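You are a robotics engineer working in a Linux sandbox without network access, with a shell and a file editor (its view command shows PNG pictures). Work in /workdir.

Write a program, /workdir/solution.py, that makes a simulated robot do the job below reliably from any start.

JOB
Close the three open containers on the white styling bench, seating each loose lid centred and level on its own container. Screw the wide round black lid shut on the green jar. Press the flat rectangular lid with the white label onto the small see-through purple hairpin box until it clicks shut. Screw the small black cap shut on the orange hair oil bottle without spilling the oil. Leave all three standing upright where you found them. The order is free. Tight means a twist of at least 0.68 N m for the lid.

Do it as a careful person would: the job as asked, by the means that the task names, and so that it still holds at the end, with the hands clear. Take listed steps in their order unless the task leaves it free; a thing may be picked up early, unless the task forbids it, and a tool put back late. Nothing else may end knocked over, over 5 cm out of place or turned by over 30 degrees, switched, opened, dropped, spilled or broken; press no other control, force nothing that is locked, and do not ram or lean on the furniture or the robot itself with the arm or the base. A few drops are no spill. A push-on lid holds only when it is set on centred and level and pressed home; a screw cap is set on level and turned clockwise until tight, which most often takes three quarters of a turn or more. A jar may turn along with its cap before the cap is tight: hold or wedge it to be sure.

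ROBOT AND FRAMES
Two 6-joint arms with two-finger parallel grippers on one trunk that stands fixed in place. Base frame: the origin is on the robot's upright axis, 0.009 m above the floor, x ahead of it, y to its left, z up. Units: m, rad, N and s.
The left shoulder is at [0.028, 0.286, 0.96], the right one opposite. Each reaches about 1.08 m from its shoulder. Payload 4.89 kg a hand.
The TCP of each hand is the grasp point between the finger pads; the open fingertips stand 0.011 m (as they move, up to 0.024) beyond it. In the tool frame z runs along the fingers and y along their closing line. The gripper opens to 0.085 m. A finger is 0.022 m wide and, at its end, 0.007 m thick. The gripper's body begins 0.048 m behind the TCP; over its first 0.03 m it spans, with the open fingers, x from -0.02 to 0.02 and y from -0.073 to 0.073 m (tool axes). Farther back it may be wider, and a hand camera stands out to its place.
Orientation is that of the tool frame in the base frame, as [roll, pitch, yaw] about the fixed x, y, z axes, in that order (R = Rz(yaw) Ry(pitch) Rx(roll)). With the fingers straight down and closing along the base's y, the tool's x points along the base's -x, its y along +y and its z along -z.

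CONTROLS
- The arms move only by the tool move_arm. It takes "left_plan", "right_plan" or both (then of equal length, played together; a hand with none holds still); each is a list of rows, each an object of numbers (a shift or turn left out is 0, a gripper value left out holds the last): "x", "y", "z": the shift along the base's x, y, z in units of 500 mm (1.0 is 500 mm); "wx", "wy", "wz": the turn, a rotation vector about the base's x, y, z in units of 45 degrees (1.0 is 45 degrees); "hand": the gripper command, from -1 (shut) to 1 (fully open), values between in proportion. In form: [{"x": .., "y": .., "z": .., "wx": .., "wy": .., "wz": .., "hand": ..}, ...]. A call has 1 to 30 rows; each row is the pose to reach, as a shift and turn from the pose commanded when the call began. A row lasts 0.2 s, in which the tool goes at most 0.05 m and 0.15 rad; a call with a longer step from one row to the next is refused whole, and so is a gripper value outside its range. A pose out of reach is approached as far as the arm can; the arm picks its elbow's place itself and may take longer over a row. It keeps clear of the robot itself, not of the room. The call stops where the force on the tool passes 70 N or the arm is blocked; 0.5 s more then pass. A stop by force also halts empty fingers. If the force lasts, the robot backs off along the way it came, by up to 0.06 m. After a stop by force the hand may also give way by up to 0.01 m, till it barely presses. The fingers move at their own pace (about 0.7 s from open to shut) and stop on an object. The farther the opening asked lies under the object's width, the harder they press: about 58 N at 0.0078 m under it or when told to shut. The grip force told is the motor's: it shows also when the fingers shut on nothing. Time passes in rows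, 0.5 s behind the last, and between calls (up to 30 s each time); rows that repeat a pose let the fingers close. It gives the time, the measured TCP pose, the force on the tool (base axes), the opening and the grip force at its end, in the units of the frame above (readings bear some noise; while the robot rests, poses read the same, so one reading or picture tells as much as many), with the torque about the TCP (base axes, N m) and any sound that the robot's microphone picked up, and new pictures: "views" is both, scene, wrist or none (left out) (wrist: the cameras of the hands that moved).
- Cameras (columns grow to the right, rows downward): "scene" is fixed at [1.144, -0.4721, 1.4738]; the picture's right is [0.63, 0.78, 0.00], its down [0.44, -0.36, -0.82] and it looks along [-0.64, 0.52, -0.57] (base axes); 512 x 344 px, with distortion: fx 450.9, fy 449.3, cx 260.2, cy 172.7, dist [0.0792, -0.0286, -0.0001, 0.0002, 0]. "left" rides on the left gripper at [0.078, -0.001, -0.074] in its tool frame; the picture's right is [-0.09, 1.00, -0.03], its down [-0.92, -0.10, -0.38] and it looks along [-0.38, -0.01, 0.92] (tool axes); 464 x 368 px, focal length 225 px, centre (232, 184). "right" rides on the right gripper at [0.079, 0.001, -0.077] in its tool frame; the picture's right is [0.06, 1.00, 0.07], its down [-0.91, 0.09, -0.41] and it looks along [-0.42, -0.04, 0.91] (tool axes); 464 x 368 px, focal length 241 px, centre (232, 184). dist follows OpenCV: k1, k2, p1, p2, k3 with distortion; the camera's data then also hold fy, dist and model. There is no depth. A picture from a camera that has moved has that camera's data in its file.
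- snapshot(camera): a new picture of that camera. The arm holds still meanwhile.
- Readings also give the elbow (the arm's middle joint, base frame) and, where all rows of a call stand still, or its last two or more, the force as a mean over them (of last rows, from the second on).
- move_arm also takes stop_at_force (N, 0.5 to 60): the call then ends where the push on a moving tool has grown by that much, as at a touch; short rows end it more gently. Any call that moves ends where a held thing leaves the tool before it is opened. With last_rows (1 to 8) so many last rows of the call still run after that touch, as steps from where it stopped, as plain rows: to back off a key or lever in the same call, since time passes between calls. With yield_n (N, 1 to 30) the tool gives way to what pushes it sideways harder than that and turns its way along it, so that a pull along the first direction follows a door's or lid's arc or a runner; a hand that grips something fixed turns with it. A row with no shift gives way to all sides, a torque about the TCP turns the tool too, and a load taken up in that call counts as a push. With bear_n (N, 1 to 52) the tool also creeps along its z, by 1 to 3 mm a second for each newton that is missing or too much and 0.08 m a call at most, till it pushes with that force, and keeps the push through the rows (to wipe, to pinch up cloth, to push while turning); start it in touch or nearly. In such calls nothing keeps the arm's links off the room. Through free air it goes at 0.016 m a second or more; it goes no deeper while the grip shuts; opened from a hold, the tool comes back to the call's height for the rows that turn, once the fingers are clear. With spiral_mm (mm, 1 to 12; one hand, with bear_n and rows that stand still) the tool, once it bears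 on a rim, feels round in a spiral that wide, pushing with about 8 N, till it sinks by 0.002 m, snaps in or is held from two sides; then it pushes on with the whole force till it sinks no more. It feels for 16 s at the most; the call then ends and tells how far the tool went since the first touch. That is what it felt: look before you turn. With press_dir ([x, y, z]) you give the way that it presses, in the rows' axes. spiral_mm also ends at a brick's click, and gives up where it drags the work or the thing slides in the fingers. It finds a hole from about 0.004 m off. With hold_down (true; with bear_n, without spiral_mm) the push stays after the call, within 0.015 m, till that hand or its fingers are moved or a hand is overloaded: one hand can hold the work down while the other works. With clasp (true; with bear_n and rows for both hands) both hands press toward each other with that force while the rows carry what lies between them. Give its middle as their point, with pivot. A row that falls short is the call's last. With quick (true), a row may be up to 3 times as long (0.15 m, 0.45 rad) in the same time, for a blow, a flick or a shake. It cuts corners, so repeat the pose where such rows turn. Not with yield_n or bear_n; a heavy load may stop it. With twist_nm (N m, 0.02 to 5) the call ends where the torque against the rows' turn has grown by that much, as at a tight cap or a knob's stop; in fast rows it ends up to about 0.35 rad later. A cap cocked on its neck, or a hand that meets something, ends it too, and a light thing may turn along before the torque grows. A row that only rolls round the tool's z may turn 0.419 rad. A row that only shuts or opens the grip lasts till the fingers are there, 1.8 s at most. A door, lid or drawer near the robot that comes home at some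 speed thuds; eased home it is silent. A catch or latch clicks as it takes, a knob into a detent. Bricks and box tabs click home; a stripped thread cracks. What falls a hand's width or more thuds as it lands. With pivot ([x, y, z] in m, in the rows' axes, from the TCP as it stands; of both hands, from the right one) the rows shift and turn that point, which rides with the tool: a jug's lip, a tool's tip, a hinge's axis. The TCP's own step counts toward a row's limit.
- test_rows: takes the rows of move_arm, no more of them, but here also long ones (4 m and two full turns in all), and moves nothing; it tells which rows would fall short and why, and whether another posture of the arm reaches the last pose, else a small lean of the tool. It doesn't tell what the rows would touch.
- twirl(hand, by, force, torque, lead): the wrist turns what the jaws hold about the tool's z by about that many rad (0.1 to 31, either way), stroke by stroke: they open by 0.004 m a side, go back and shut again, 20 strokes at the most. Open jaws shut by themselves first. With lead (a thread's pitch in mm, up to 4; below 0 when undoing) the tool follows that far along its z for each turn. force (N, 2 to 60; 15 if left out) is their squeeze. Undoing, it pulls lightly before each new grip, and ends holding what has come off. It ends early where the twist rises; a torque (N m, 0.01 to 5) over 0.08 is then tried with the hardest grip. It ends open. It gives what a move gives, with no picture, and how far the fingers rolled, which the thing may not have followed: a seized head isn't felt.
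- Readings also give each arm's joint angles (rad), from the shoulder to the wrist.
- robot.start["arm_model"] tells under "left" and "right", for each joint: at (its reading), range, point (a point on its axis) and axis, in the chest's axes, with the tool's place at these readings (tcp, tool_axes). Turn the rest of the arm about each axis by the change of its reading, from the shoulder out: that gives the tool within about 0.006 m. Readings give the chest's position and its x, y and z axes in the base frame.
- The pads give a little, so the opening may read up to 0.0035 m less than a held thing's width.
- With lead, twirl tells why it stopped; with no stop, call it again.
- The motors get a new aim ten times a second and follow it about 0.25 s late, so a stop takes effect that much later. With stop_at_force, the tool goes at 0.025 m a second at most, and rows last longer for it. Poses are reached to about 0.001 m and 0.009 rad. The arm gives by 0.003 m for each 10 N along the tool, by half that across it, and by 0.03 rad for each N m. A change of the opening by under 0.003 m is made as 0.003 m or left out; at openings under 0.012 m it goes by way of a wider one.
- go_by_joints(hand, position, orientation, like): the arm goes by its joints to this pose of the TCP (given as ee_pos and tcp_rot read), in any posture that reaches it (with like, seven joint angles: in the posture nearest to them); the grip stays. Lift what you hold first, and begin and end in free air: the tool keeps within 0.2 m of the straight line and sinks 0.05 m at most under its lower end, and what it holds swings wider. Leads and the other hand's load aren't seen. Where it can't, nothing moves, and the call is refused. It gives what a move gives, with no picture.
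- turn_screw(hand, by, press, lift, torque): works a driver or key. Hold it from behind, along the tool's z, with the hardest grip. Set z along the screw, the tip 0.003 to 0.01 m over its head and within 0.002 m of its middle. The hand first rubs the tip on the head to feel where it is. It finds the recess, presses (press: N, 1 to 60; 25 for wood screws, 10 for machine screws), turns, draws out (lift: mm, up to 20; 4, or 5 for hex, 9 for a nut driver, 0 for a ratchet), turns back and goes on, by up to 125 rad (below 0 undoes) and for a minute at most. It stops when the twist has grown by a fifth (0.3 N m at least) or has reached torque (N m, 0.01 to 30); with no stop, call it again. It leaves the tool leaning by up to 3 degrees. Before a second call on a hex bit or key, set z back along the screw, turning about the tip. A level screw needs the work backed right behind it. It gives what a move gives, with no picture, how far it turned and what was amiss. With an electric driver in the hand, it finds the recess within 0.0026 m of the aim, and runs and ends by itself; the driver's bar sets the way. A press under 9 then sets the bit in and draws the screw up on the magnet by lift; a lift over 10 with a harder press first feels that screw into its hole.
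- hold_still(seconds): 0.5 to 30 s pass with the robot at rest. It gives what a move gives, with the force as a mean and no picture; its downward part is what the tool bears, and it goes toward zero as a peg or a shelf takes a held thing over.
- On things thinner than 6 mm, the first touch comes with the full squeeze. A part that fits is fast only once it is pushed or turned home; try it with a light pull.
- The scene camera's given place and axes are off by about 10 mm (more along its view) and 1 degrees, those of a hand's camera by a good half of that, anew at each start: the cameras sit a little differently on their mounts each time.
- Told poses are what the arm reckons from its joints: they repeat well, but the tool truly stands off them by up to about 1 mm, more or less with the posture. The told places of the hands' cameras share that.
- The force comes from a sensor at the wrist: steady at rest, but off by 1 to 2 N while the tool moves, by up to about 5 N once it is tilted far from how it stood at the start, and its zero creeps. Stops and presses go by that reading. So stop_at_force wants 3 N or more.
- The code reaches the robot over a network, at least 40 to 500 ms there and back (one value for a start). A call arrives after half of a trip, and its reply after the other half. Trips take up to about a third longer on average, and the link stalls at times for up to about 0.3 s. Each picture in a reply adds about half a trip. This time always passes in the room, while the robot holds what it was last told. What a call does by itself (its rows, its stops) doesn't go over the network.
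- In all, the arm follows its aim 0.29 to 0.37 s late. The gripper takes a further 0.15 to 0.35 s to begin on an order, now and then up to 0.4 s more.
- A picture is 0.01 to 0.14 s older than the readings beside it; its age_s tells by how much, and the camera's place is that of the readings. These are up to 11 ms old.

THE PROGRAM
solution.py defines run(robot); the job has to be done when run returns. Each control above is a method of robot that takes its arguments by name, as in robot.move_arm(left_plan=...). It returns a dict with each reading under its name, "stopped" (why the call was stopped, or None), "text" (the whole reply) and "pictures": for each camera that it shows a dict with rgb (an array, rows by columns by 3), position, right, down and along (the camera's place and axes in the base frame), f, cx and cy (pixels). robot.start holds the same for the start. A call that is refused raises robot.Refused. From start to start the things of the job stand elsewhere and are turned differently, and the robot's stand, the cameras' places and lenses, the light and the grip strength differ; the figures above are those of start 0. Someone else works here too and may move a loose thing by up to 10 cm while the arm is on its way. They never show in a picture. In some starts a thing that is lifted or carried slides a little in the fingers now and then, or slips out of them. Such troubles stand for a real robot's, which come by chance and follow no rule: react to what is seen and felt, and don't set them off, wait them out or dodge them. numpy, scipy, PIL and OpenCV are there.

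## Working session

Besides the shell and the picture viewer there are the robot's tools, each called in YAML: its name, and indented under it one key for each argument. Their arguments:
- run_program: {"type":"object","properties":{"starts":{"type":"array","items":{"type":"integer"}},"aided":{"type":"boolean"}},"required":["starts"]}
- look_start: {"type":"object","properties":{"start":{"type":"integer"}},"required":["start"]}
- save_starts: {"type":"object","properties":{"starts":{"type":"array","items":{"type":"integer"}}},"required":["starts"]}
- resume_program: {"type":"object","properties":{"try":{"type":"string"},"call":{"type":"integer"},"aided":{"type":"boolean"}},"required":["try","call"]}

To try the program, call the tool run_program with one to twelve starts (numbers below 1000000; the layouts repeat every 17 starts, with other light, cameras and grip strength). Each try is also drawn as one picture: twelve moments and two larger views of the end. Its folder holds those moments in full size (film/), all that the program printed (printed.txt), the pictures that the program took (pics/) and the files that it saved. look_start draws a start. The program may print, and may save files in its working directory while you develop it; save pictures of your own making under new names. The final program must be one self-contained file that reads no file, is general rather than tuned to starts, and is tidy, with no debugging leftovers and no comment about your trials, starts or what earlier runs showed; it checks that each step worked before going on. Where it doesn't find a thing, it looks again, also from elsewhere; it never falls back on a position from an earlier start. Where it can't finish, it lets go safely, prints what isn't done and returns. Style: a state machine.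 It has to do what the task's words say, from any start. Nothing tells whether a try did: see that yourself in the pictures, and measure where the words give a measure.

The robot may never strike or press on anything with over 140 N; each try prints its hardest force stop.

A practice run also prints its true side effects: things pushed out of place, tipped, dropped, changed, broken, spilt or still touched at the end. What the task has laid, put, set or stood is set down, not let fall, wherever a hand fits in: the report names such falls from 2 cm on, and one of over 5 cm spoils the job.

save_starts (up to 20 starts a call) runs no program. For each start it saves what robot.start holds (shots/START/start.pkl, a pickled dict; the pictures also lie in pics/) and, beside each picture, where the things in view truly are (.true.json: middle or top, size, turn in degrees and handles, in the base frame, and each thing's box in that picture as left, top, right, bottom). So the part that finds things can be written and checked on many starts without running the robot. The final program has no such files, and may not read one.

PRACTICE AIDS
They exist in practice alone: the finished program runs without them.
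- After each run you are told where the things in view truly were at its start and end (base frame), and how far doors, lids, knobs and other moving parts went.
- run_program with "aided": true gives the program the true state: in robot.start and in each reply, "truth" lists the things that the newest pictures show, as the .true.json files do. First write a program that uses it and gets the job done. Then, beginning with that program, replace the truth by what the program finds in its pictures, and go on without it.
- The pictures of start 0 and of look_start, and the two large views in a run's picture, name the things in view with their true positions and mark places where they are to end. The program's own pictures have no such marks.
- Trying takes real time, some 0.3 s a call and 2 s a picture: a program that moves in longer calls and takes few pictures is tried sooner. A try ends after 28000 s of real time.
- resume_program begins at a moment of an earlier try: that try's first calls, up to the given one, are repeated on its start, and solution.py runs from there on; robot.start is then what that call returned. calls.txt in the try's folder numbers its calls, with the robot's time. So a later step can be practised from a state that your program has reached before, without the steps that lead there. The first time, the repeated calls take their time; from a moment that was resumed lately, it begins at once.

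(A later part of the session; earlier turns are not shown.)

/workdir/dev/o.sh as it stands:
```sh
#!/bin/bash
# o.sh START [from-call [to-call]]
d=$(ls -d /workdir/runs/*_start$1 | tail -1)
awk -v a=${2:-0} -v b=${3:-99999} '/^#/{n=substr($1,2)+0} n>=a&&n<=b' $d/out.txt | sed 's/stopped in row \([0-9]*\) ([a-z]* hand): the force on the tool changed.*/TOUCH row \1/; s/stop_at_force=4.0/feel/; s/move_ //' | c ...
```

run_program:
  starts: [4,14,9,16]
  aided: true

```text
start 4: the program ran to its end; ended at 351 s after 151 calls; force stops 0; side effects: none; picture: runs/019_start4/film.png
truly, at the start (base frame, m): hair clay jar middle [0.877, -0.011, 0.945], turned -177.0 degrees; hairpin box middle [0.85, -0.232, 0.937], turned 162.0 degrees; hair oil bottle middle [0.757, -0.062, 0.987], turned -86.0 degrees; hairpin box lid middle [0.742, -0.175, 0.918], turned -101.0 degrees; brush pot middle [0.81, -0.412, 0.992], turned 34.0 degrees
truly, at the end (base frame, m): hair clay jar middle [0.876, -0.012, 0.945], turned 163.0 degrees; hairpin box middle [0.85, -0.232, 0.937], turned 162.0 degrees; hair oil bottle middle [0.757, -0.062, 0.987], turned -86.0 degrees; brush pot middle [0.81, -0.412, 0.992], turned 34.0 degrees; lid middle [0.826, 0.282, 0.926], turned -33.0 degrees
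truly, parts that move: purple clip jaw turns from 0 (shut) to 32 (open) degrees: -0 at the start, -0 to -0 on the way, -0 at the end; teal clip jaw turns from 0 (shut) to 32 (open) degrees: -0 at the start, -0 to -0 on the way, -0 at the end; teal straightener arm turns from -6 (shut) to 0 (open) degrees: -6 at the start, -6 to -6 on the way, -6 at the end; curling tong lever turns from 0 (shut) to 22 (open) degrees: -0 at the start, -0 to -0 on the way, -0 at the end; curling tong switch turns from -10 (shut) to 10 (open) degrees: -10 at the start, -10 to -10 on the way, -10 at the end; teal straightener switch turns from -10 (shut) to 10 (open) degrees: -10 at the start, -10 to -10 on the way, -10 at the end; orange clip jaw turns from 0 (shut) to 32 (open) degrees: -0 at the start, -0 to -0 on the way, -0 at the end; roller drawer slides from 0 (shut) to 401 (open) mm: 0 at the start, 0 to 0 on the way, 0 at the end
Not done: the box is not closed; the bottle is not closed.

start 14: the program ran to its end; ended at 300 s after 134 calls; force stops 0; side effects: none; picture: runs/019_start14/film.png
truly, at the start (base frame, m): hair clay jar middle [0.887, -0.016, 0.937], turned -8.0 degrees; hairpin box middle [0.746, -0.384, 0.93], turned -41.0 degrees; hair oil bottle middle [0.856, 0.082, 0.98], turned 79.0 degrees; hairpin middle [0.739, -0.393, 0.913], turned -46.0 degrees; hairpin middle [0.746, -0.384, 0.913], turned -42.0 degrees; hairpin middle [0.754, -0.375, 0.913], turned -38.0 degrees; hairpin box lid middle [0.778, -0.286, 0.911], turned -74.0 degrees
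truly, at the end (base frame, m): hair clay jar middle [0.888, -0.015, 0.937], turned -12.0 degrees; hairpin box middle [0.746, -0.384, 0.93], turned -41.0 degrees; hair oil bottle middle [0.856, 0.082, 0.98], turned 79.0 degrees; hairpin middle [0.739, -0.393, 0.913], turned -46.0 degrees; hairpin middle [0.746, -0.384, 0.913], turned -42.0 degrees; hairpin middle [0.754, -0.375, 0.913], turned -38.0 degrees; hairpin box lid middle [0.778, -0.286, 0.911], turned -74.0 degrees; lid middle [0.785, 0.223, 0.919], turned -132.0 degrees
truly, parts that move: teal clip jaw turns from 0 (shut) to 32 (open) degrees: -0 at the start, -0 to -0 on the way, -0 at the end; purple clip jaw turns from 0 (shut) to 32 (open) degrees: -0 at the start, -0 to -0 on the way, -0 at the end; teal straightener arm turns from -6 (shut) to 0 (open) degrees: -6 at the start, -6 to -6 on the way, -6 at the end; teal straightener switch turns from -10 (shut) to 10 (open) degrees: -10 at the start, -10 to -10 on the way, -10 at the end; curling tong lever turns from 0 (shut) to 22 (open) degrees: -0 at the start, -0 to -0 on the way, -0 at the end; curling tong switch turns from -10 (shut) to 10 (open) degrees: -10 at the start, -10 to -10 on the way, -10 at the end; orange clip jaw turns from 0 (shut) to 32 (open) degrees: -0 at the start, -0 to -0 on the way, -0 at the end; roller drawer slides from 0 (shut) to 409 (open) mm: 0 at the start, 0 to 0 on the way, 0 at the end
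Not done: the box is not closed; the bottle is not closed.

start 9: the program ran to its end; ended at 305 s after 140 calls; force stops 1, the hardest at 92 N; side effects: none; picture: runs/019_start9/film.png
truly, at the start (base frame, m): hair clay jar middle [0.861, -0.145, 0.921], turned 162.0 degrees; hairpin box middle [0.667, -0.325, 0.914], turned -43.0 degrees; hair oil bottle middle [0.878, 0.306, 0.963], turned -19.0 degrees; hairpin middle [0.66, -0.333, 0.898], turned -48.0 degrees; hairpin middle [0.668, -0.325, 0.898], turned -44.0 degrees; hairpin box lid middle [0.699, -0.222, 0.896], turned -109.0 degrees
truly, at the end (base frame, m): hair clay jar middle [0.861, -0.145, 0.921], turned 158.0 degrees; hairpin box middle [0.667, -0.325, 0.914], turned -43.0 degrees; hair oil bottle middle [0.878, 0.306, 0.963], turned -19.0 degrees; hairpin middle [0.66, -0.333, 0.898], turned -48.0 degrees; hairpin middle [0.668, -0.325, 0.898], turned -44.0 degrees; hairpin middle [0.676, -0.316, 0.898], turned -40.0 degrees; hairpin box lid middle [0.699, -0.222, 0.896], turned -109.0 degrees; lid middle [0.688, 0.194, 0.903], turned -96.0 degrees
truly, parts that move: purple clip jaw turns from 0 (shut) to 32 (open) degrees: -0 at the start, -0 to -0 on the way, -0 at the end; teal clip jaw turns from 0 (shut) to 32 (open) degrees: -0 at the start, -0 to -0 on the way, -0 at the end; teal straightener arm turns from -6 (shut) to 0 (open) degrees: -6 at the start, -6 to -6 on the way, -6 at the end; curling tong lever turns from 0 (shut) to 22 (open) degrees: -0 at the start, -0 to -0 on the way, -0 at the end; teal straightener switch turns from -10 (shut) to 10 (open) degrees: -10 at the start, -10 to -10 on the way, -10 at the end; curling tong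 switch turns from -10 (shut) to 10 (open) degrees: -10 at the start, -10 to -10 on the way, -10 at the end; brush drawer slides from 0 (shut) to 405 (open) mm: 0 at the start, 0 to 0 on the way, 0 at the end; orange clip jaw turns from 0 (shut) to 32 (open) degrees: -0 at the start, -0 to -0 on the way, -0 at the end
Setback: the left hand was stopped: stopped in row 14 (left hand): the force on the tool p
Not done: the box is not closed; the bottle is not closed.

start 16: the program ran to its end; ended at 356 s after 136 calls; force stops 0; side effects: none; picture: runs/019_start16/film.png
truly, at the start (base frame, m): hair clay jar middle [0.88, -0.153, 0.905], turned -117.0 degrees; hairpin box middle [0.842, -0.581, 0.898], turned -147.0 degrees; hair oil bottle middle [0.841, 0.239, 0.946], turned -164.0 degrees; brush pot middle [0.728, -0.431, 0.953], turned 143.0 degrees; hairpin box lid middle [0.774, -0.306, 0.88], turned -60.0 degrees; lid middle [0.74, -0.14, 0.884], turned -39.0 degrees; lid middle [0.766, 0.052, 0.887], turned -89.0 degrees
truly, at the end (base frame, m): hair clay jar middle [0.88, -0.153, 0.905], turned -126.0 degrees; hairpin box middle [0.842, -0.581, 0.898], turned -147.0 degrees; hair oil bottle middle [0.841, 0.239, 0.946], turned -164.0 degrees; brush pot middle [0.728, -0.431, 0.953], turned 143.0 degrees; hairpin box lid middle [0.774, -0.306, 0.88], turned -60.0 degrees; hairpin middle [0.836, -0.572, 0.881], turned -152.0 degrees
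truly, parts that move: teal clip jaw turns from 0 (shut) to 32 (open) degrees: -0 at the start, -0 to -0 on the way, -0 at the end; teal straightener arm turns from -6 (shut) to 0 (open) degrees: -6 at the start, -6 to -6 on the way, -6 at the end; teal straightener switch turns from -10 (shut) to 10 (open) degrees: -10 at the start, -10 to -10 on the way, -10 at the end; curling tong lever turns from 0 (shut) to 22 (open) degrees: -0 at the start, -0 to -0 on the way, -0 at the end; curling tong switch turns from -10 (shut) to 10 (open) degrees: -10 at the start, -10 to -10 on the way, -10 at the end; brush drawer slides from 0 (shut) to 404 (open) mm: 0 at the start, 0 to 0 on the way, 0 at the end; purple clip jaw turns from 0 (shut) to 32 (open) degrees: -0 at the start, -0 to -0 on the way, -0 at the end; orange clip jaw turns from 0 (shut) to 32 (open) degrees: -0 at the start, -0 to -0 on the way, -0 at the end
Not done: the box is not closed; the bottle is not closed.
```

```bash
cd /workdir && for s in 4 14 9 16; do echo == $s; dev/o.sh $s | awk '/STATE hold_cont/{p=1} /STATE take_home/{q++} p&&q<2' | grep -E 'l(89|90)\..* g[1-9]|TRUE jar\[|held at|twirl|PRINT|Tz[01]\.[1-9]' | sed 's/ F([^)]*)//; s/ t=[0-9]*//; s/jar lid\[.*//; s/by=.*lead=4.0//; s/stopped: the twist at the wrist/TW/' | cut -c1-170; done
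```

```text
== 4
#75 r n21  p(627.9 89.6 1130.2) yaw77 l45.8 Tz0.16 w84.7 g0
#76 look r TRUE jar[747 197 915-975 y-177 t0]
#83 r n1  p(731.0 197.7 938.2) yaw-2 l90.0 Tz-0.26 w81.0 g19
#86 r n1  p(746.8 198.2 938.1) yaw-1 l90.0 Tz-0.26 w83.6 g32
#88 look l TRUE jar[748 198 915-975 y-176 t0]
  held at (23.2 -0.4 0.6)
#108 twirl l n0  p(746.5 197.3 980.1) yaw-83 l0.1 Tz-0.02 w85.1 g0 fingers rolled: 4.503 strokes: 4 TW rose to the torque asked for
#110 l n2  p(746.1 196.7 980.5) yaw-85 l0.4 Tz0.91 w77.7 g31
#111 l n2  p(746.2 196.6 980.7) yaw-87 l0.6 Tz0.78 w77.3 g31
#112 l n2  p(746.5 196.7 980.7) yaw-88 l0.5 Tz0.79 w77.0 g30
#115 l n2  p(746.1 196.8 980.7) yaw-91 l0.3 Tz1.17 w76.2 g29
#116 l n2  p(746.5 196.9 980.6) yaw-89 l0.2 Tz0.18 w76.2 g29
PRINT The jar lid is tightened with 1.21 N m.
#124 look r TRUE jar[747 197 915-975 y163 t0] 
#142 look l TRUE jar[877 -12 919-980 y163 t1] 
== 14
#68 l n20  p(623.1 -67.2 1121.7) yaw-77 l45.7 Tz0.13 w85.1 g0
#69 look l TRUE jar[745 -173 907-967 y-8 t0]
#72 l n30  p(645.9 -168.7 978.0) yaw-3 l90.0 Tz0.23 w85.1 g0
#73 l n3  p(645.7 -168.9 930.1) yaw-3 l90.0 Tz0.25 w85.1 g0
#74 l n3  p(682.2 -171.0 930.8) yaw-3 l90.0 Tz0.20 w85.1 g0
#75 l n2  p(682.2 -170.8 929.8) yaw-3 l90.0 Tz0.18 w85.1 g0
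#76 l n16 feel p(729.5 -174.6 930.6) yaw-3 l90.0 Tz0.19 w85.1 g0
#77 l n1  p(729.4 -174.6 930.6) yaw-3 l90.0 Tz0.19 w82.9 g46
#78 l n1  p(729.4 -174.5 930.6) yaw-3 l90.0 Tz0.17 w85.1 g0
#79 l n6 feel p(745.9 -174.9 930.2) yaw-4 l90.0 Tz0.25 w85.1 g0
#80 l n1  p(745.7 -174.9 930.3) yaw-4 l90.0 Tz0.25 w85.1 g93
#82 look r TRUE jar[747 -175 907-967 y-9 t0]
  held at (23.6 -0.2 0.2)
#86 look r TRUE jar[747 -174 907-967 y-9 t0]
#88 look r TRUE jar[747 -175 907-967 y-9 t0]
#102 twirl r n0  p(746.5 -174.7 971.3) yaw-2 l0.2 Tz-0.03 w85.1 g0 fingers rolled: 4.259 strokes: 4 TW rose to the torque asked for
#105 r n2  p(746.3 -175.0 971.8) yaw-5 l0.2 Tz1.44 w79.5 g91
#106 r n2  p(746.4 -174.8 971.8) yaw-3 l0.2 Tz0.24 w79.5 g91
#107 l n1  p(745.7 -175.1 930.3) yaw-4 l90.0 Tz0.24 w85.1 g0
PRINT The jar lid is tightened with 1.46 N m.
#110 l n1  p(745.6 -175.1 930.3) yaw-4 l90.0 Tz0.22 w85.1 g0
#111 l n14  p(645.6 -167.6 930.3) yaw-4 l90.1 Tz0.22 w85.1 g0
#115 look r TRUE jar[746 -174 907-967 y-12 t0] 
#126 look r TRUE jar[888 -15 912-972 y-12 t0] 
== 9
#72 look l TRUE jar[680 -102 892-951 y162 t0]
#79 l n1  p(664.3 -101.0 915.9) yaw-3 l89.8 Tz-0.16 w81.9 g20
#82 l n1  p(679.4 -101.5 915.8) yaw-2 l90.1 Tz-0.16 w81.9 g44
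#84 look r TRUE jar[681 -101 892-951 y163 t0]
  held at (23.7 0.2 1.1)
#99 look r TRUE jar[680 -102 892-951 y163 t0] 
#104 twirl r n0  p(680.5 -101.7 957.9) yaw-8 l0.6 Tz-0.02 w85.2 g0 fingers rolled: 4.503 strokes: 4 TW rose to the torque asked for
#106 r n2  p(680.4 -101.7 958.3) yaw-10 l0.7 Tz1.10 w78.0 g49
#107 r n2  p(680.3 -101.8 958.3) yaw-10 l0.6 Tz1.25 w78.0 g49
#108 r n2  p(680.4 -101.8 958.3) yaw-8 l0.6 Tz0.38 w78.0 g49
PRINT The jar lid is tightened with 1.27 N m.
PRINT Setback: the left hand was stopped: stopped in row 14 (left hand): the force on the tool passed its limit at 92 N (the readings are from after the stop) (hand on th
== 16
#73 look l TRUE jar[738 -35 876-934 y-117 t0]
#80 l n1  p(722.6 -33.4 899.4) yaw-6 l90.1 Tz-0.31 w82.3 g23
#83 l n1  p(737.2 -35.0 898.7) yaw-6 l89.8 Tz-0.29 w83.5 g60
#85 look r TRUE jar[739 -35 876-934 y-117 t0]
  held at (23.2 -0.7 0.7)
#106 twirl r n0  p(738.0 -35.9 940.8) yaw16 l1.1 Tz-0.01 w85.1 g0 fingers rolled: 4.712 strokes: 4 TW rose to the torque asked for
#108 r n2  p(737.5 -36.1 941.2) yaw14 l1.3 Tz1.25 w77.3 g59
#109 r n2  p(738.3 -35.6 941.2) yaw15 l1.1 Tz0.48 w77.3 g59
PRINT The jar lid is tightened with 1.25 N m.
#117 look r TRUE jar[738 -35 876-934 y-126 t0] 
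#128 look r TRUE jar[880 -153 880-938 y-126 t0] 
```

```bash
cd /workdir && dev/o.sh 9 73 79 | cut -c1-200; grep -A8 'STATE release' runs/019_start9/out.txt | head -14 | cut -c1-420; ls runs/019_start9/film
```

```text
#73 l n26  t=147 p(679.9 -100.7 1108.1) yaw103 l0.3 F(0.4 0.1 0.0) Tz-0.01 w85.2 g0
#74 look l
#75 l n30  t=154 p(579.6 -97.6 987.1) yaw-3 l90.2 F(-1.3 0.8 1.6) Tz-0.15 w85.2 g0
#76 l n4  t=155 p(580.0 -97.9 914.8) yaw-3 l90.2 F(-1.3 0.8 1.6) Tz-0.15 w85.2 g0
#77 l n3  t=157 p(616.6 -99.6 915.9) yaw-2 l90.2 F(-1.3 1.1 1.0) Tz-0.21 w85.2 g0
#78 l n16 feel t=160 p(664.4 -100.9 915.8) yaw-2 l89.7 F(-1.7 0.9 1.0) Tz-0.17 w85.2 g0
#79 l n1  t=162 p(664.3 -101.0 915.9) yaw-3 l89.8 F(-1.8 0.6 1.1) Tz-0.16 w81.9 g20
  STATE release_container jar
#112 move_ l n1  t=245 p(678.9 -101.9 915.6) yaw-2 l90.1 F(-1.4 0.9 1.4) Tz-0.19 w85.2 g0
#113 move_ l n14  t=248 p(579.3 -97.6 916.1) yaw-2 l90.1 F(-0.6 1.2 1.5) Tz-0.24 w85.2 g0
  STATE choose jar
  STATE take_home jar
#114 move_ l n29  t=252 p(572.8 -13.8 1112.0) yaw-4 l72.7 F(0.5 -1.8 0.8) Tz0.06 w85.2 g0 stops so far: 1, the hardest at 92 N stopped in row 14 (left hand): the force on the tool passed its limit at 92 N (the readings are from after the
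PRINT Setback: the left hand was stopped: stopped in row 14 (left hand): the force on the tool passed its limit at 92 N (the readings are from after the stop) (hand on the other arm); the commanded pose is now the measured one
  STATE recover jar
#115 move_ r n1  t=253 p(674.0 -83.0 1006.6) yaw-14 l6.5 F(2.1 0.9 -0.5) Tz-0.10 w85.2 g0 stops so far: 1, the hardest at 92 N
--
  STATE release_container jar
  STATE choose jar
  STATE take_home jar
#117 move_ l n18  t=258 p(539.6 480.2 1162.3) yaw-0 l0.4 F(0.9 0.2 0.5) Tz-0.02 w85.2 g0 stops so far: 1, the hardest at 92 N
00_0s.png
01_18s.png
02_39s.png
03_50s.png
04_71s.png
05_97s.png
06_118s.png
07_147s.png
08_176s.png
09_202s.png
10_262s.png
11_305s.png
```

View /workdir/runs/019_start9/film.png

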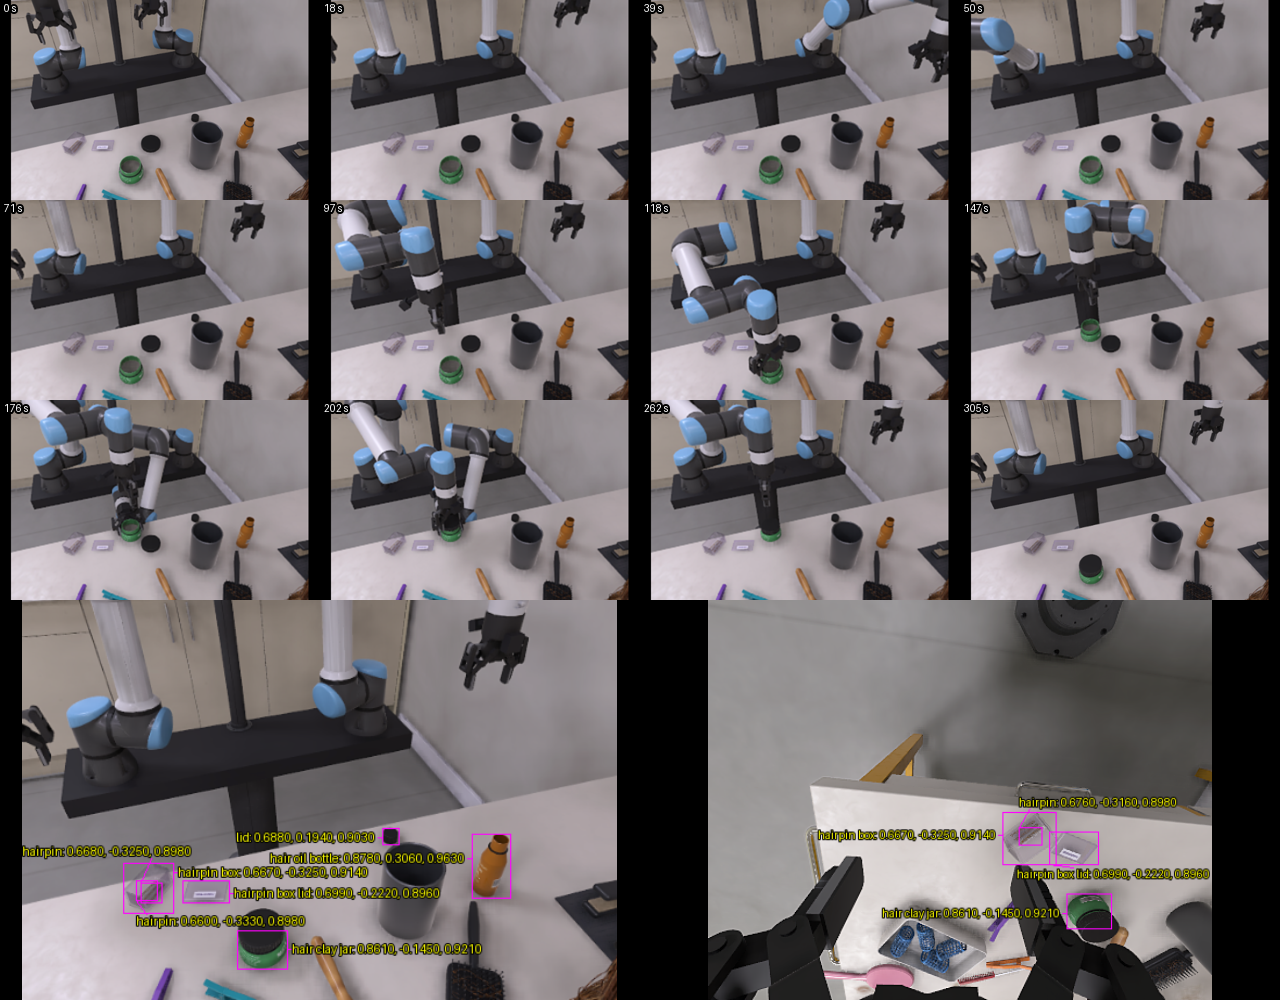

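```bash
cd /workdir && wc -l src/*.py dev/hook.py && cat src/a_geometry.py src/e_plan.py
```

```text
  161 src/a_geometry.py
  111 src/b_view.py
  239 src/c_fit.py
  215 src/d_scene.py
  315 src/e_plan.py
  124 src/f_arm.py
  546 src/g_job.py
   51 dev/hook.py
 1762 total
import re
from contextlib import suppress
from dataclasses import dataclass
from functools import cached_property
from itertools import product

import cv2
import numpy as np
from scipy import ndimage, sparse
from scipy.sparse.csgraph import dijkstra
from scipy.spatial.transform import Rotation

# --------------------------------------------------------------------------
# Geometry of the arms and hands
# --------------------------------------------------------------------------

SIDE = {"left": 1.0, "right": -1.0}
OTHER = {"left": "right", "right": "left"}
UP = np.array([0.0, 0.0, 1.0])
FULL_OPENING = 0.085
CAMERA_PLACE = np.array([0.082, 0.0, -0.082])  # in the tool frame
ARM_BASE = np.array([0.06, -0.42, 0.96])  # the left arm is the mirror image
UPPER_ARM, FOREARM, WRIST_OFFSET, WRIST_LINK, TOOL_LENGTH = 0.425, 0.392, 0.134, 0.1, 0.242


class Setback(Exception):
    """A step did not work."""


def turn(vector):
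    return cv2.Rodrigues(np.asarray(vector, float))[0]


def turn_between(first, second):
    return Rotation.from_matrix(second @ first.T).as_rotvec()


def wrap(angle, period=2 * np.pi):
    return (angle + period / 2) % period - period / 2


def heading(angle):
    return np.stack([np.cos(angle), np.sin(angle), np.zeros_like(angle)], axis=-1)


def length(vector):
    return float(np.linalg.norm(vector))


def attitude(yaw, lean=0.0, toward=None):
    """Axes of a hand that points down, turned by `yaw`, then leaned toward `toward` (else toward `yaw`)."""
    down = np.column_stack([-heading(yaw), heading(yaw + np.pi / 2), -UP])
    return turn(lean * heading((yaw if toward is None else toward) - np.pi / 2)) @ down


@dataclass(frozen=True)
class Pose:
    at: np.ndarray
    axes: np.ndarray

    @property
    def swing(self):
        """The turn that takes a hand from pointing down to pointing this way."""
        x, y, z = self.axes[:, 2]
        return np.arctan2(np.hypot(x, y), -z) * heading(np.arctan2(y, x) - np.pi / 2)

    @property
    def yaw(self):
        x, y, _ = turn(-self.swing) @ self.axes[:, 1]
        return float(np.arctan2(-x, y))

    def shifted(self, shift):
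        return Pose(self.at + shift, self.axes)

    def raised(self, rise):
        return self.shifted(rise * UP)

    def backed(self, distance):
        return self.shifted(-distance * self.axes[:, 2])

    def to_base(self, points):
        return self.at + points @ self.axes.T

    def to_local(self, points):
        return (points - self.at) @ self.axes

    def relative(self, frame):
        """A frame as seen from this pose."""
        return Pose(self.to_local(frame.at), self.axes.T @ frame.axes)

    def carrying(self, relative):
        """Where a frame is that rides with this pose."""
        return Pose(self.to_base(relative.at), self.axes @ relative.axes)

    def holding(self, relative):
        """The pose from which this frame is seen as `relative`."""
        axes = self.axes @ relative.axes.T
        return Pose(self.at - axes @ relative.at, axes)

    def toward(self, other, step, step_angle):
        """Evenly spaced poses up to and including `other`. The wrist never rolls through its end stop."""
        swing, yaw = self.swing, self.yaw
        shift, tilt, roll = other.at - self.at, other.swing - swing, other.yaw - yaw
        count = int(max(1, np.ceil(length(shift) / step), np.ceil((length(tilt) + abs(roll)) / step_angle)))
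        return [Pose(self.at + share * shift, turn(swing + share * tilt) @ attitude(yaw + share * roll))
                for share in np.arange(1, count + 1) / count]


def arm_base(side):
    return ARM_BASE * [1, -SIDE[side], 1]


def bearing(side, point):
    """The direction in which an arm reaches for a point."""
    way = point - arm_base(side)
    return float(np.arctan2(way[1], way[0]))


def arm_joints(side, pose):
    """Places of the elbow and the three wrist joints, and whether the pose is in reach.

    `pose.at` may be a whole array of points.
    """
    mirror = np.array([1.0, -SIDE[side], 1.0])
    tool_x, tool_z = pose.axes[:, 0] * mirror, pose.axes[:, 2] * mirror
    third = pose.at * mirror - TOOL_LENGTH * tool_z - ARM_BASE
    radius = np.hypot(third[..., 0], third[..., 1])
    pan = np.arctan2(third[..., 1], third[..., 0]) - np.arcsin(WRIST_OFFSET / np.maximum(radius, WRIST_OFFSET))
    ahead, inward = heading(pan), heading(pan + np.pi / 2)
    pitch = np.arctan2(ahead @ tool_z, -tool_z[2])
    link = np.cos(pitch)[..., None] * ahead + np.sin(pitch)[..., None] * UP
    second = third - WRIST_LINK * link
    first = second - WRIST_OFFSET * inward
    span = np.linalg.norm(first, axis=-1)
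    bend = np.arccos(np.clip((span ** 2 - UPPER_ARM ** 2 - FOREARM ** 2) / (2 * UPPER_ARM * FOREARM), -1, 1))
    lift = (np.arctan2(np.sum(first * ahead, axis=-1), first[..., 2])
            - np.arctan2(FOREARM * np.sin(bend), UPPER_ARM + FOREARM * np.cos(bend)))
    elbow = UPPER_ARM * (np.sin(lift)[..., None] * ahead + np.cos(lift)[..., None] * UP)
    in_reach = ((radius > 0.25) & (span > 0.27) & (span < UPPER_ARM + FOREARM - 0.008)
                & (np.abs(inward @ tool_z) < 0.9) & (lift + bend + pitch < 4.68) & (link @ tool_x < 0.96))
    return (np.stack([elbow, first, second, third], axis=-2) + ARM_BASE) * mirror, in_reach


def reaches(side, pose):
    return arm_joints(side, pose)[1]


def within_reach(side, pose):
    """The pose, drawn back toward the shoulder as far as needed."""
    for distance in np.arange(0, 0.3, 0.01):
        nearer = pose.shifted(-distance * heading(bearing(side, pose.at)))
        if reaches(side, nearer):
            return nearer
    return pose


def fingertip(opening):
    """How far the fingertips stand beyond the TCP at an opening."""
    return float(np.sqrt(0.0571 ** 2 - (opening / 2 - 0.0051) ** 2)) - 0.0325


# --------------------------------------------------------------------------
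# Planning grasps and ways
# --------------------------------------------------------------------------

LID_OF = {"box": "box lid", "jar": "jar lid", "bottle": "cap"}
HANDLES = {"jar": (0.83, 0.24), "bottle": (0.61, 0.13), "box": (1.0, 0.4),
           "jar lid": (1.0, 0.8), "cap": (1.0, 0.8), "box lid": (1.0, 0.8)}  # shares of the width and of the height
SQUEEZES = {**dict.fromkeys(KINDS, FULL_OPENING), "box lid": 0.006}  # by how much the fingers undercut a width
FINGER_HALF_WIDTH = 0.011
FINGER_SPHERES, ARM_SPHERES = 12, 5  # how many of the spheres of an arm cover its fingers, its wrist and forearm
SAFE_HEIGHT = 0.215  # of the TCP over the bench
HOVER = 0.045  # of the TCP over its place at a grasp
LID_HOVER = 0.025  # of a held lid over its container
STATION_INSET = 0.053  # keeps the holding hand's camera in front of the bench
LIFTS, LIFT_COSTS = np.array([0.005, 0.03, 0.055]), np.array([1.0, 6.0, 15.0])


def hand_spheres(opening):
    """Spheres (x, y, z, radius), in the tool frame, that cover a hand."""
    tip, half = fingertip(opening), opening / 2
    finger = np.array([[-0.007, half + 0.004, tip - 0.004, 0.005], [0.007, half + 0.004, tip - 0.004, 0.005],
                       [0, half + 0.005, tip - 0.016, 0.009], [0, half + 0.007, tip - 0.033, 0.013],
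                       [0, half + 0.012, tip - 0.056, 0.02], [0, 0.046, -0.075, 0.022]])
    body = [[0, 0, -0.078, 0.03], [0, 0, -0.125, 0.042], [0, 0, -0.18, 0.045],
            [0.084, 0, -0.09, 0.023], [0.055, 0, -0.115, 0.022], [-0.04, 0, -0.096, 0.025]]
    return np.vstack([finger, finger * [1, -1, 1, 1], body])


def arm_spheres(side, pose, opening, load=()):
    """Spheres that cover a hand, its load, its wrist and its forearm. `pose.at` may be an array of points."""
    local = np.vstack([hand_spheres(opening), *load])
    joints = arm_joints(side, pose)[0]
    forearm = [joints[..., :1, :] * share + joints[..., 1:2, :] * (1 - share) for share in (0.25, 0.5)]
    points = np.concatenate([pose.at[..., None, :] + local[:, :3] @ pose.axes.T, joints[..., 1:, :], *forearm], -2)
    radii = np.concatenate([local[:, 3], np.full(ARM_SPHERES, 0.062)])
    return np.concatenate([points, np.broadcast_to(radii[:, None], points.shape[:-1] + (1,))], axis=-1)


def as_load(things, grasp):
    """The spheres of held things, in the tool frame."""
    return [np.column_stack([grasp.to_local(spheres[:, :3]), spheres[:, 3]])
            for spheres in (thing.spheres() for thing in things)]


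def gap_between(first, second):
    distances = np.linalg.norm(first[..., None, :3] - second[:, :3], axis=-1)
    return np.min(distances - first[..., None, 3] - second[:, 3], axis=(-2, -1))


def tightness(gap, ample):
    """A cost that grows from 0 at an ample gap to 1 at none."""
    return np.clip(1 - gap / ample, 0, None) ** 2


def handle_width(thing, yaw=0.0):
    """How wide a thing is between the fingers of a hand with that yaw."""
    lengthwise = not thing.is_round and abs(wrap(yaw - thing.yaw, np.pi)) > np.pi / 4
    return thing.width * (thing.values[LONG_SIDE] if lengthwise else HANDLES[thing.name][0])


def opening_for(thing, yaw=0.0):
    opening = handle_width(thing, yaw) + 0.014
    return opening if opening < FULL_OPENING - 0.004 else FULL_OPENING


def grasp_pose(thing, yaw, lean=0.0):
    """The pose in which the fingers hold a thing by its upper end."""
    axes = attitude(yaw, lean)
    depth = HANDLES[thing.name][1] * thing.height - FINGER_HALF_WIDTH * (abs(np.sin(lean)) + np.cos(lean))
    return Pose(thing.top - depth * UP, axes).backed(fingertip(handle_width(thing, yaw)) - FINGER_HALF_WIDTH)


def shut_lid(lid, container):
    """A screw lid as it sits on its closed container."""
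    return lid.moved(container.top + (0.004 - lid.height) * UP)


@dataclass
class Grasp:
    side: str
    yaw: float
    lean: float
    cost: float

    def on(self, thing):
        """The pose of this grasp, squared up to the thing as it is now known."""
        correction = 0.0 if thing.is_round else wrap(thing.yaw - self.yaw, np.pi / 2)
        return grasp_pose(thing, self.yaw + correction, self.lean)


@dataclass
class Station:
    """A place by the bench's edge where one hand can hold a container while the other turns its lid."""
    foot: np.ndarray
    cost: float
    turner: str = None


class Planner:
    """Plans for one arm. `beside` are spheres to keep off, such as those of the other arm."""

    def __init__(self, scene, beside=None):
        self.scene, self.beside = scene, beside

    def gap(self, spheres, but=()):
        gap = self.scene.clearance(spheres, but)
        return gap if self.beside is None else np.minimum(gap, gap_between(spheres, self.beside))

    def headroom(self, spheres):
        """The least gap between spheres and the bench top."""
        return float(np.min(spheres[:, 2] - spheres[:, 3])) - self.scene.level

    def route(self, side, start, goal, opening, load=(), but=()):
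        """Poses that lead to a goal: over the top of everything, or with a load as low as there is room."""
        def gap(pose):
            return self.gap(arm_spheres(side, pose, opening, load), but)

        least = min(0.003, gap(start) - 0.004, gap(goal) - 0.004)
        for height in np.arange(0.035 if load else SAFE_HEIGHT, 0.34, 0.02):
            up, over = (within_reach(side, pose.raised(max(0.0, self.scene.level + height - pose.at[2])))
                        for pose in (start, goal))
            across = [within_reach(side, pose) for pose in up.toward(over, 0.03, 0.14)]
            if not all(reaches(side, pose) and gap(pose) > 0.012 for pose in across):
                continue
            rise, fall = self.climb(side, start, up), self.climb(side, goal, over)[::-1]
            if all(gap(pose) > least for pose in rise + fall):
                return rise[1:] + across + fall[1:]
        raise Setback(f"the {side} hand has no free way")

    @staticmethod
    def climb(side, low, high):
        """Poses from `low` straight up to the height of `high`, drawn back where the reach ends."""
        rise = high.at[2] - low.at[2]
        return [low] + [within_reach(side, low.raised(step))
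                        for step in np.linspace(0, rise, int(np.ceil(rise / 0.025 - 1e-6)) + 1)[1:]]

    def viewpoints(self, side, thing, avoid=()):
        """Two poses high over a thing that see it from different sides, and from others than `avoid` do."""
        options = []
        for yaw, lean in product(np.arange(-1.8, 1.9, 0.45), (0.0, 0.2, 0.4, 0.6, 0.8)):
            pose = Pose(thing.top, attitude(yaw, lean, bearing(side, thing.top)))
            pose = pose.backed(max(0.07, self.scene.level + SAFE_HEIGHT - thing.top[2]) / np.cos(lean))
            if reaches(side, pose) and self.gap(arm_spheres(side, pose, FULL_OPENING)) > 0.015:
                camera = pose.to_base(CAMERA_PLACE)
                sight = np.column_stack([np.linspace(thing.top, camera, 12)[2:], np.zeros(10)])
                blocked = tightness(self.gap(sight, [thing.name]), thing.radius)
                stale = sum(length(camera - view.told.at) < 0.04 for view in avoid)
                options.append((pose, camera, 0.06 * lean + 0.05 * blocked + 0.1 * stale))
        if not options:
            raise Setback(f"the {side} hand cannot look at the {thing.name}")
        first, second = max(product(options, options), key=lambda pair: (
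            length(pair[0][1] - pair[0][0].at - pair[1][1] + pair[1][0].at) - pair[0][2] - pair[1][2]))
        return first[0], second[0]

    def grasps(self, thing, sides=SIDE, leans=(0.0,), but=()):
        """The ways to take an upright thing from above, best first."""
        if thing.is_round:
            yaws = self.scene.edge_yaw + np.arange(-4, 5) * np.pi / 6
        else:
            yaws = [yaw for yaw in wrap(thing.yaw + np.arange(4) * np.pi / 2) if abs(yaw) < 2.4]
        found = []
        for side, yaw, lean in product(sides, yaws, leans):
            poses = grasp_pose(thing, yaw, lean).shifted(np.outer([0.0, 0.02, HOVER], UP))
            play = opening_for(thing, yaw) - handle_width(thing, yaw)
            if play < 0.003 or not reaches(side, poses).all():
                continue
            spheres = arm_spheres(side, poses, opening_for(thing, yaw))
            gap = min(self.gap(spheres, [thing.name, *but]).min(), self.headroom(spheres[0, FINGER_SPHERES:]))
            if gap > 0.002:
                cost = 0.3 * tightness(gap, 0.025) + tightness(play, 0.016) + 0.4 * abs(lean)
                cost += 0.02 * abs(yaw - bearing(side, thing.foot)) + 0.1 * length(thing.foot - arm_base(side))
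                found.append(Grasp(side, yaw, lean, cost))
        return sorted(found, key=lambda grasp: grasp.cost)

    def righting(self, lid):
        """For a lid in any attitude: a hand, its pose round the lid, and the axes with which it lays the lid flat."""
        frame, options = lid.frame(), []
        if not lid.is_round:
            closings = [sign * frame.axes[:, axis] for sign, axis in product((1, -1), (0, 1))]
        elif lid.tilt:
            closings = [sign * np.array([*lid.values[TILT_X:], 0.0]) / lid.tilt for sign in (1, -1)]
        else:
            closings = heading(np.arange(12) * np.pi / 6)
        for side, closing, lean, up in product(SIDE, closings, np.linspace(-0.8, 0.8, 9), (0.0, 0.012, 0.024)):
            yaw = np.arctan2(-closing[0], closing[1])
            axes = turn(-lean * closing) @ turn(np.arcsin(closing[2]) * heading(yaw)) @ attitude(yaw)
            uphill = np.cross(closing, frame.axes[:, 2])
            width = handle_width(lid, yaw)
            if abs(yaw) > 2.4 or up and (lid.is_round or not lid.tilt) or width > FULL_OPENING - 0.003:
                continue
            pose = Pose(lid.middle + up * np.sign(uphill[2]) * uphill, axes).backed(fingertip(width) - 0.008)
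            tips = pose.to_base(corners((-0.011, 0.011), (-width / 2, width / 2), [fingertip(width)]))
            pose = pose.raised(max(0.0, self.scene.level + 0.0015 - tips[:, 2].min()))
            way = pose.backed(np.array([[0.0], [0.02], [HOVER]]))
            spheres = arm_spheres(side, way, opening_for(lid, yaw))
            gap = min(self.gap(spheres, [lid.name]).min(), self.headroom(spheres[0, FINGER_SPHERES:]))
            if gap < 0 or not reaches(side, way).all():
                continue
            for left_over in (0.0, 0.3, 0.6):
                righted = turn(-np.array([*lid.values[TILT_X:], 0.0]) * max(0.0, 1 - left_over / (lid.tilt + 1e-9)))
                laying = Pose(np.array([*pose.at[:2], self.scene.level + 0.02]), righted @ axes)
                if reaches(side, laying) and self.headroom(arm_spheres(side, laying, width)[FINGER_SPHERES:]) > 0.01:
                    cost = tightness(gap, 0.015) + tightness(FULL_OPENING - width, 0.016) + left_over + 10 * up
                    options.append((cost + 0.3 * (lean ** 2 + length(laying.swing) ** 2), side, pose, laying.axes))
        if not options:
            raise Setback(f"the {lid.name} cannot be gripped where it lies")
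        return min(options, key=lambda option: option[0])[1:]

    def free_spot(self, side, pose, opening, load=(), but=()):
        """A low pose, shifted across the bench to where there is room for the hand and its load."""
        poses = Pose(grid(around(pose.at, 0.24), 0.02, pose.at[2]).reshape(-1, 3), pose.axes)
        room = np.minimum(self.gap(arm_spheres(side, poses, opening, load), but), self.scene.inset(poses.at) - 0.04)
        handy = reaches(side, poses.raised(HOVER)) & reaches(side, Pose(poses.at + [0.02, 0, HOVER], attitude(0.0)))
        merit = np.minimum(room, 0.04) - 0.05 * np.linalg.norm(poses.at - pose.at, axis=1) + handy
        return Pose(poses.at[merit.argmax()], pose.axes)

    def holding_pose(self, container):
        """The level hand that holds a container from the front."""
        height = 0.0235 if container.name == "jar" else 0.35 * container.height
        return Pose(container.foot + height * UP, attitude(self.scene.edge_yaw, np.pi / 2))

    def stations(self, container, lid):
        """The stations at which a container can be closed."""
        edge, (right_end, left_end) = self.scene.edge, self.scene.edge_span
        feet = [edge.to_base(np.array([STATION_INSET, along, 0.0]))
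                for along in np.arange(right_end + 0.07, left_end - 0.07, 0.01)]
        if container.radius - 0.005 < edge.to_local(container.foot)[0] < STATION_INSET + 0.005:
            feet.append(container.foot)
        found = []
        for foot, turner in product(feet, SIDE):
            cost = self.station_cost(container.moved(foot), lid, turner)
            if cost is not None:
                found.append(Station(foot, cost, turner))
        return found

    def station_cost(self, container, lid, turner):
        """How awkward it is to close a container where it is; None if that cannot be done."""
        holder, fitted = OTHER[turner], self.scene.is_raised(lid)
        but = [container.name, lid.name] if fitted else [container.name]
        hold = self.holding_pose(container)
        approach = hold.backed(np.array([[0.0], [0.05], [0.1], [0.1]])).shifted(np.outer([0, 0, 0, 0.2], UP))
        turning = [grasp_pose(shut_lid(lid, container), yaw) for yaw in np.arange(12) * np.pi / 6]
        if not (reaches(holder, approach).all() and reaches(turner, turning[0].raised(0.07))):
            return None
        holding = arm_spheres(holder, approach, FULL_OPENING)
        sweep = np.vstack([arm_spheres(turner, pose, opening_for(lid)) for pose in turning])
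        gap = min(self.gap(container.spheres(), but), self.gap(holding, but).min(), self.gap(sweep, but))
        if gap < 0.008 or gap_between(sweep, holding[0, -ARM_SPHERES:]) < 0.03:
            return None
        cost = 0.5 * tightness(gap, 0.03) + 1.5 * max(0.0, abs(container.foot[1] - 0.05 * SIDE[turner]) - 0.15)
        if fitted:
            return cost
        occupied = np.vstack([holding[0], arm_spheres(holder, hold, container.width), container.spheres()])
        grasps = Planner(self.scene, occupied + [0, 0, 0, 0.008]).grasps(lid, [turner], but=but)
        return cost + grasps[0].cost + 0.2 * length(lid.foot - container.foot) if grasps else None

    def carriage(self, things, stations):
        """The best grasp of the last of some stacked things, the best station, and the shifts that lead there."""
        names, start = [thing.name for thing in things], things[0].foot
        plans = []
        for grasp in self.grasps(things[-1], leans=(0.0, 0.2, 0.4, 0.6, 0.8), but=names)[:24]:
            if len(plans) > 3 or plans and min(plan[0] for plan in plans) < 0.8:
                break
            shifts, costs, before = self.carrying_costs(things, grasp, stations)
            ends = [np.linalg.norm(start + shifts - station.foot, axis=1).argmin() for station in stations]
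            cost, end, station = min(((costs[end] + station.cost, end, station)
                                      for end, station in zip(ends, stations)), key=lambda option: option[0])
            if np.isfinite(cost):
                way = [station.foot - start + LIFTS[0] * UP]
                while end >= 0:
                    way.append(shifts[end])
                    end = before[end]
                smooth = ndimage.uniform_filter1d(np.array(way[::-1]), 3, axis=0, mode="nearest")
                plans.append((cost + grasp.cost, grasp, station, [way[-1], *smooth, way[0]]))
        if not plans:
            raise Setback(f"there is no way to carry the {names[0]}")
        return min(plans, key=lambda plan: plan[0])[1:]

    def carrying_costs(self, things, grasp, stations):
        """A lattice of shifts of a held thing, the cost of getting to each, and the shift before it."""
        scene, start, pose = self.scene, things[0].foot, grasp.on(things[-1])
        opening = opening_for(things[-1], grasp.yaw)
        ends = np.array([start] + [station.foot for station in stations])
        area = np.round([ends.min(axis=0)[:2] - [0.02, 0.15] - start[:2], ends.max(axis=0)[:2] + [0.08, 0.15] - start[:2]], 2)
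        shifts = np.stack([grid(area, 0.01, lift) for lift in LIFTS], axis=2)
        on_bench = scene.edge.to_local(start + shifts)[..., 0] > min(0.05, scene.edge.to_local(ends)[:, 0].min()) - 0.008
        usable = on_bench & reaches(grasp.side, pose.shifted(shifts))
        gap = np.full(usable.shape, -1.0)
        gap[usable] = scene.clearance(arm_spheres(grasp.side, pose.shifted(shifts[usable]), opening,
                                                  as_load(things[:1], pose)), [thing.name for thing in things])
        at_an_end = np.minimum(np.linalg.norm(shifts, axis=-1), np.linalg.norm(start + shifts - ends[-1], axis=-1)) < 0.02
        usable &= (gap > 0.004) | at_an_end
        price = (LIFT_COSTS + 12 * tightness(gap, 0.02)).ravel()

        numbers = np.pad(np.where(usable, np.arange(usable.size).reshape(usable.shape), -1), 1, constant_values=-1)
        shifts, links = shifts.reshape(-1, 3), []
        for step in ((1, 0, 0), (0, 1, 0), (1, 1, 0), (1, -1, 0), (0, 0, 1)):
            pairs = np.stack([numbers, np.roll(numbers, step, (0, 1, 2))]).reshape(2, -1)
            links.append(pairs[:, pairs.min(axis=0) >= 0])
        first, second = np.hstack(links)
        weights = np.linalg.norm(shifts[first] - shifts[second], axis=1) * (price[first] + price[second]) / 2
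        costs, before = dijkstra(sparse.csr_matrix((weights, (first, second)), (len(shifts),) * 2), directed=False,
                                 indices=np.linalg.norm(shifts, axis=1).argmin(), return_predecessors=True)
        return shifts, costs, before

    def lid_transfer(self, lid, box):
        """The best grasp of the box lid and the matching one that lays it on the box, or None."""
        leans = (0.0, 0.2, -0.2, 0.4, -0.4)
        pairs = [(take, lay) for take in self.grasps(lid, leans=leans, but=[box.name] * self.scene.is_raised(lid))
                 for lay in self.grasps(lid.moved(box.top, box.yaw), [take.side], [take.lean], [box.name])
                 if abs(wrap(take.yaw - lid.yaw - lay.yaw + box.yaw, np.pi)) < 0.1]
        return min(pairs, key=lambda pair: pair[0].cost + pair[1].cost + 0.02 * abs(pair[0].yaw - pair[1].yaw),
                   default=None)
```

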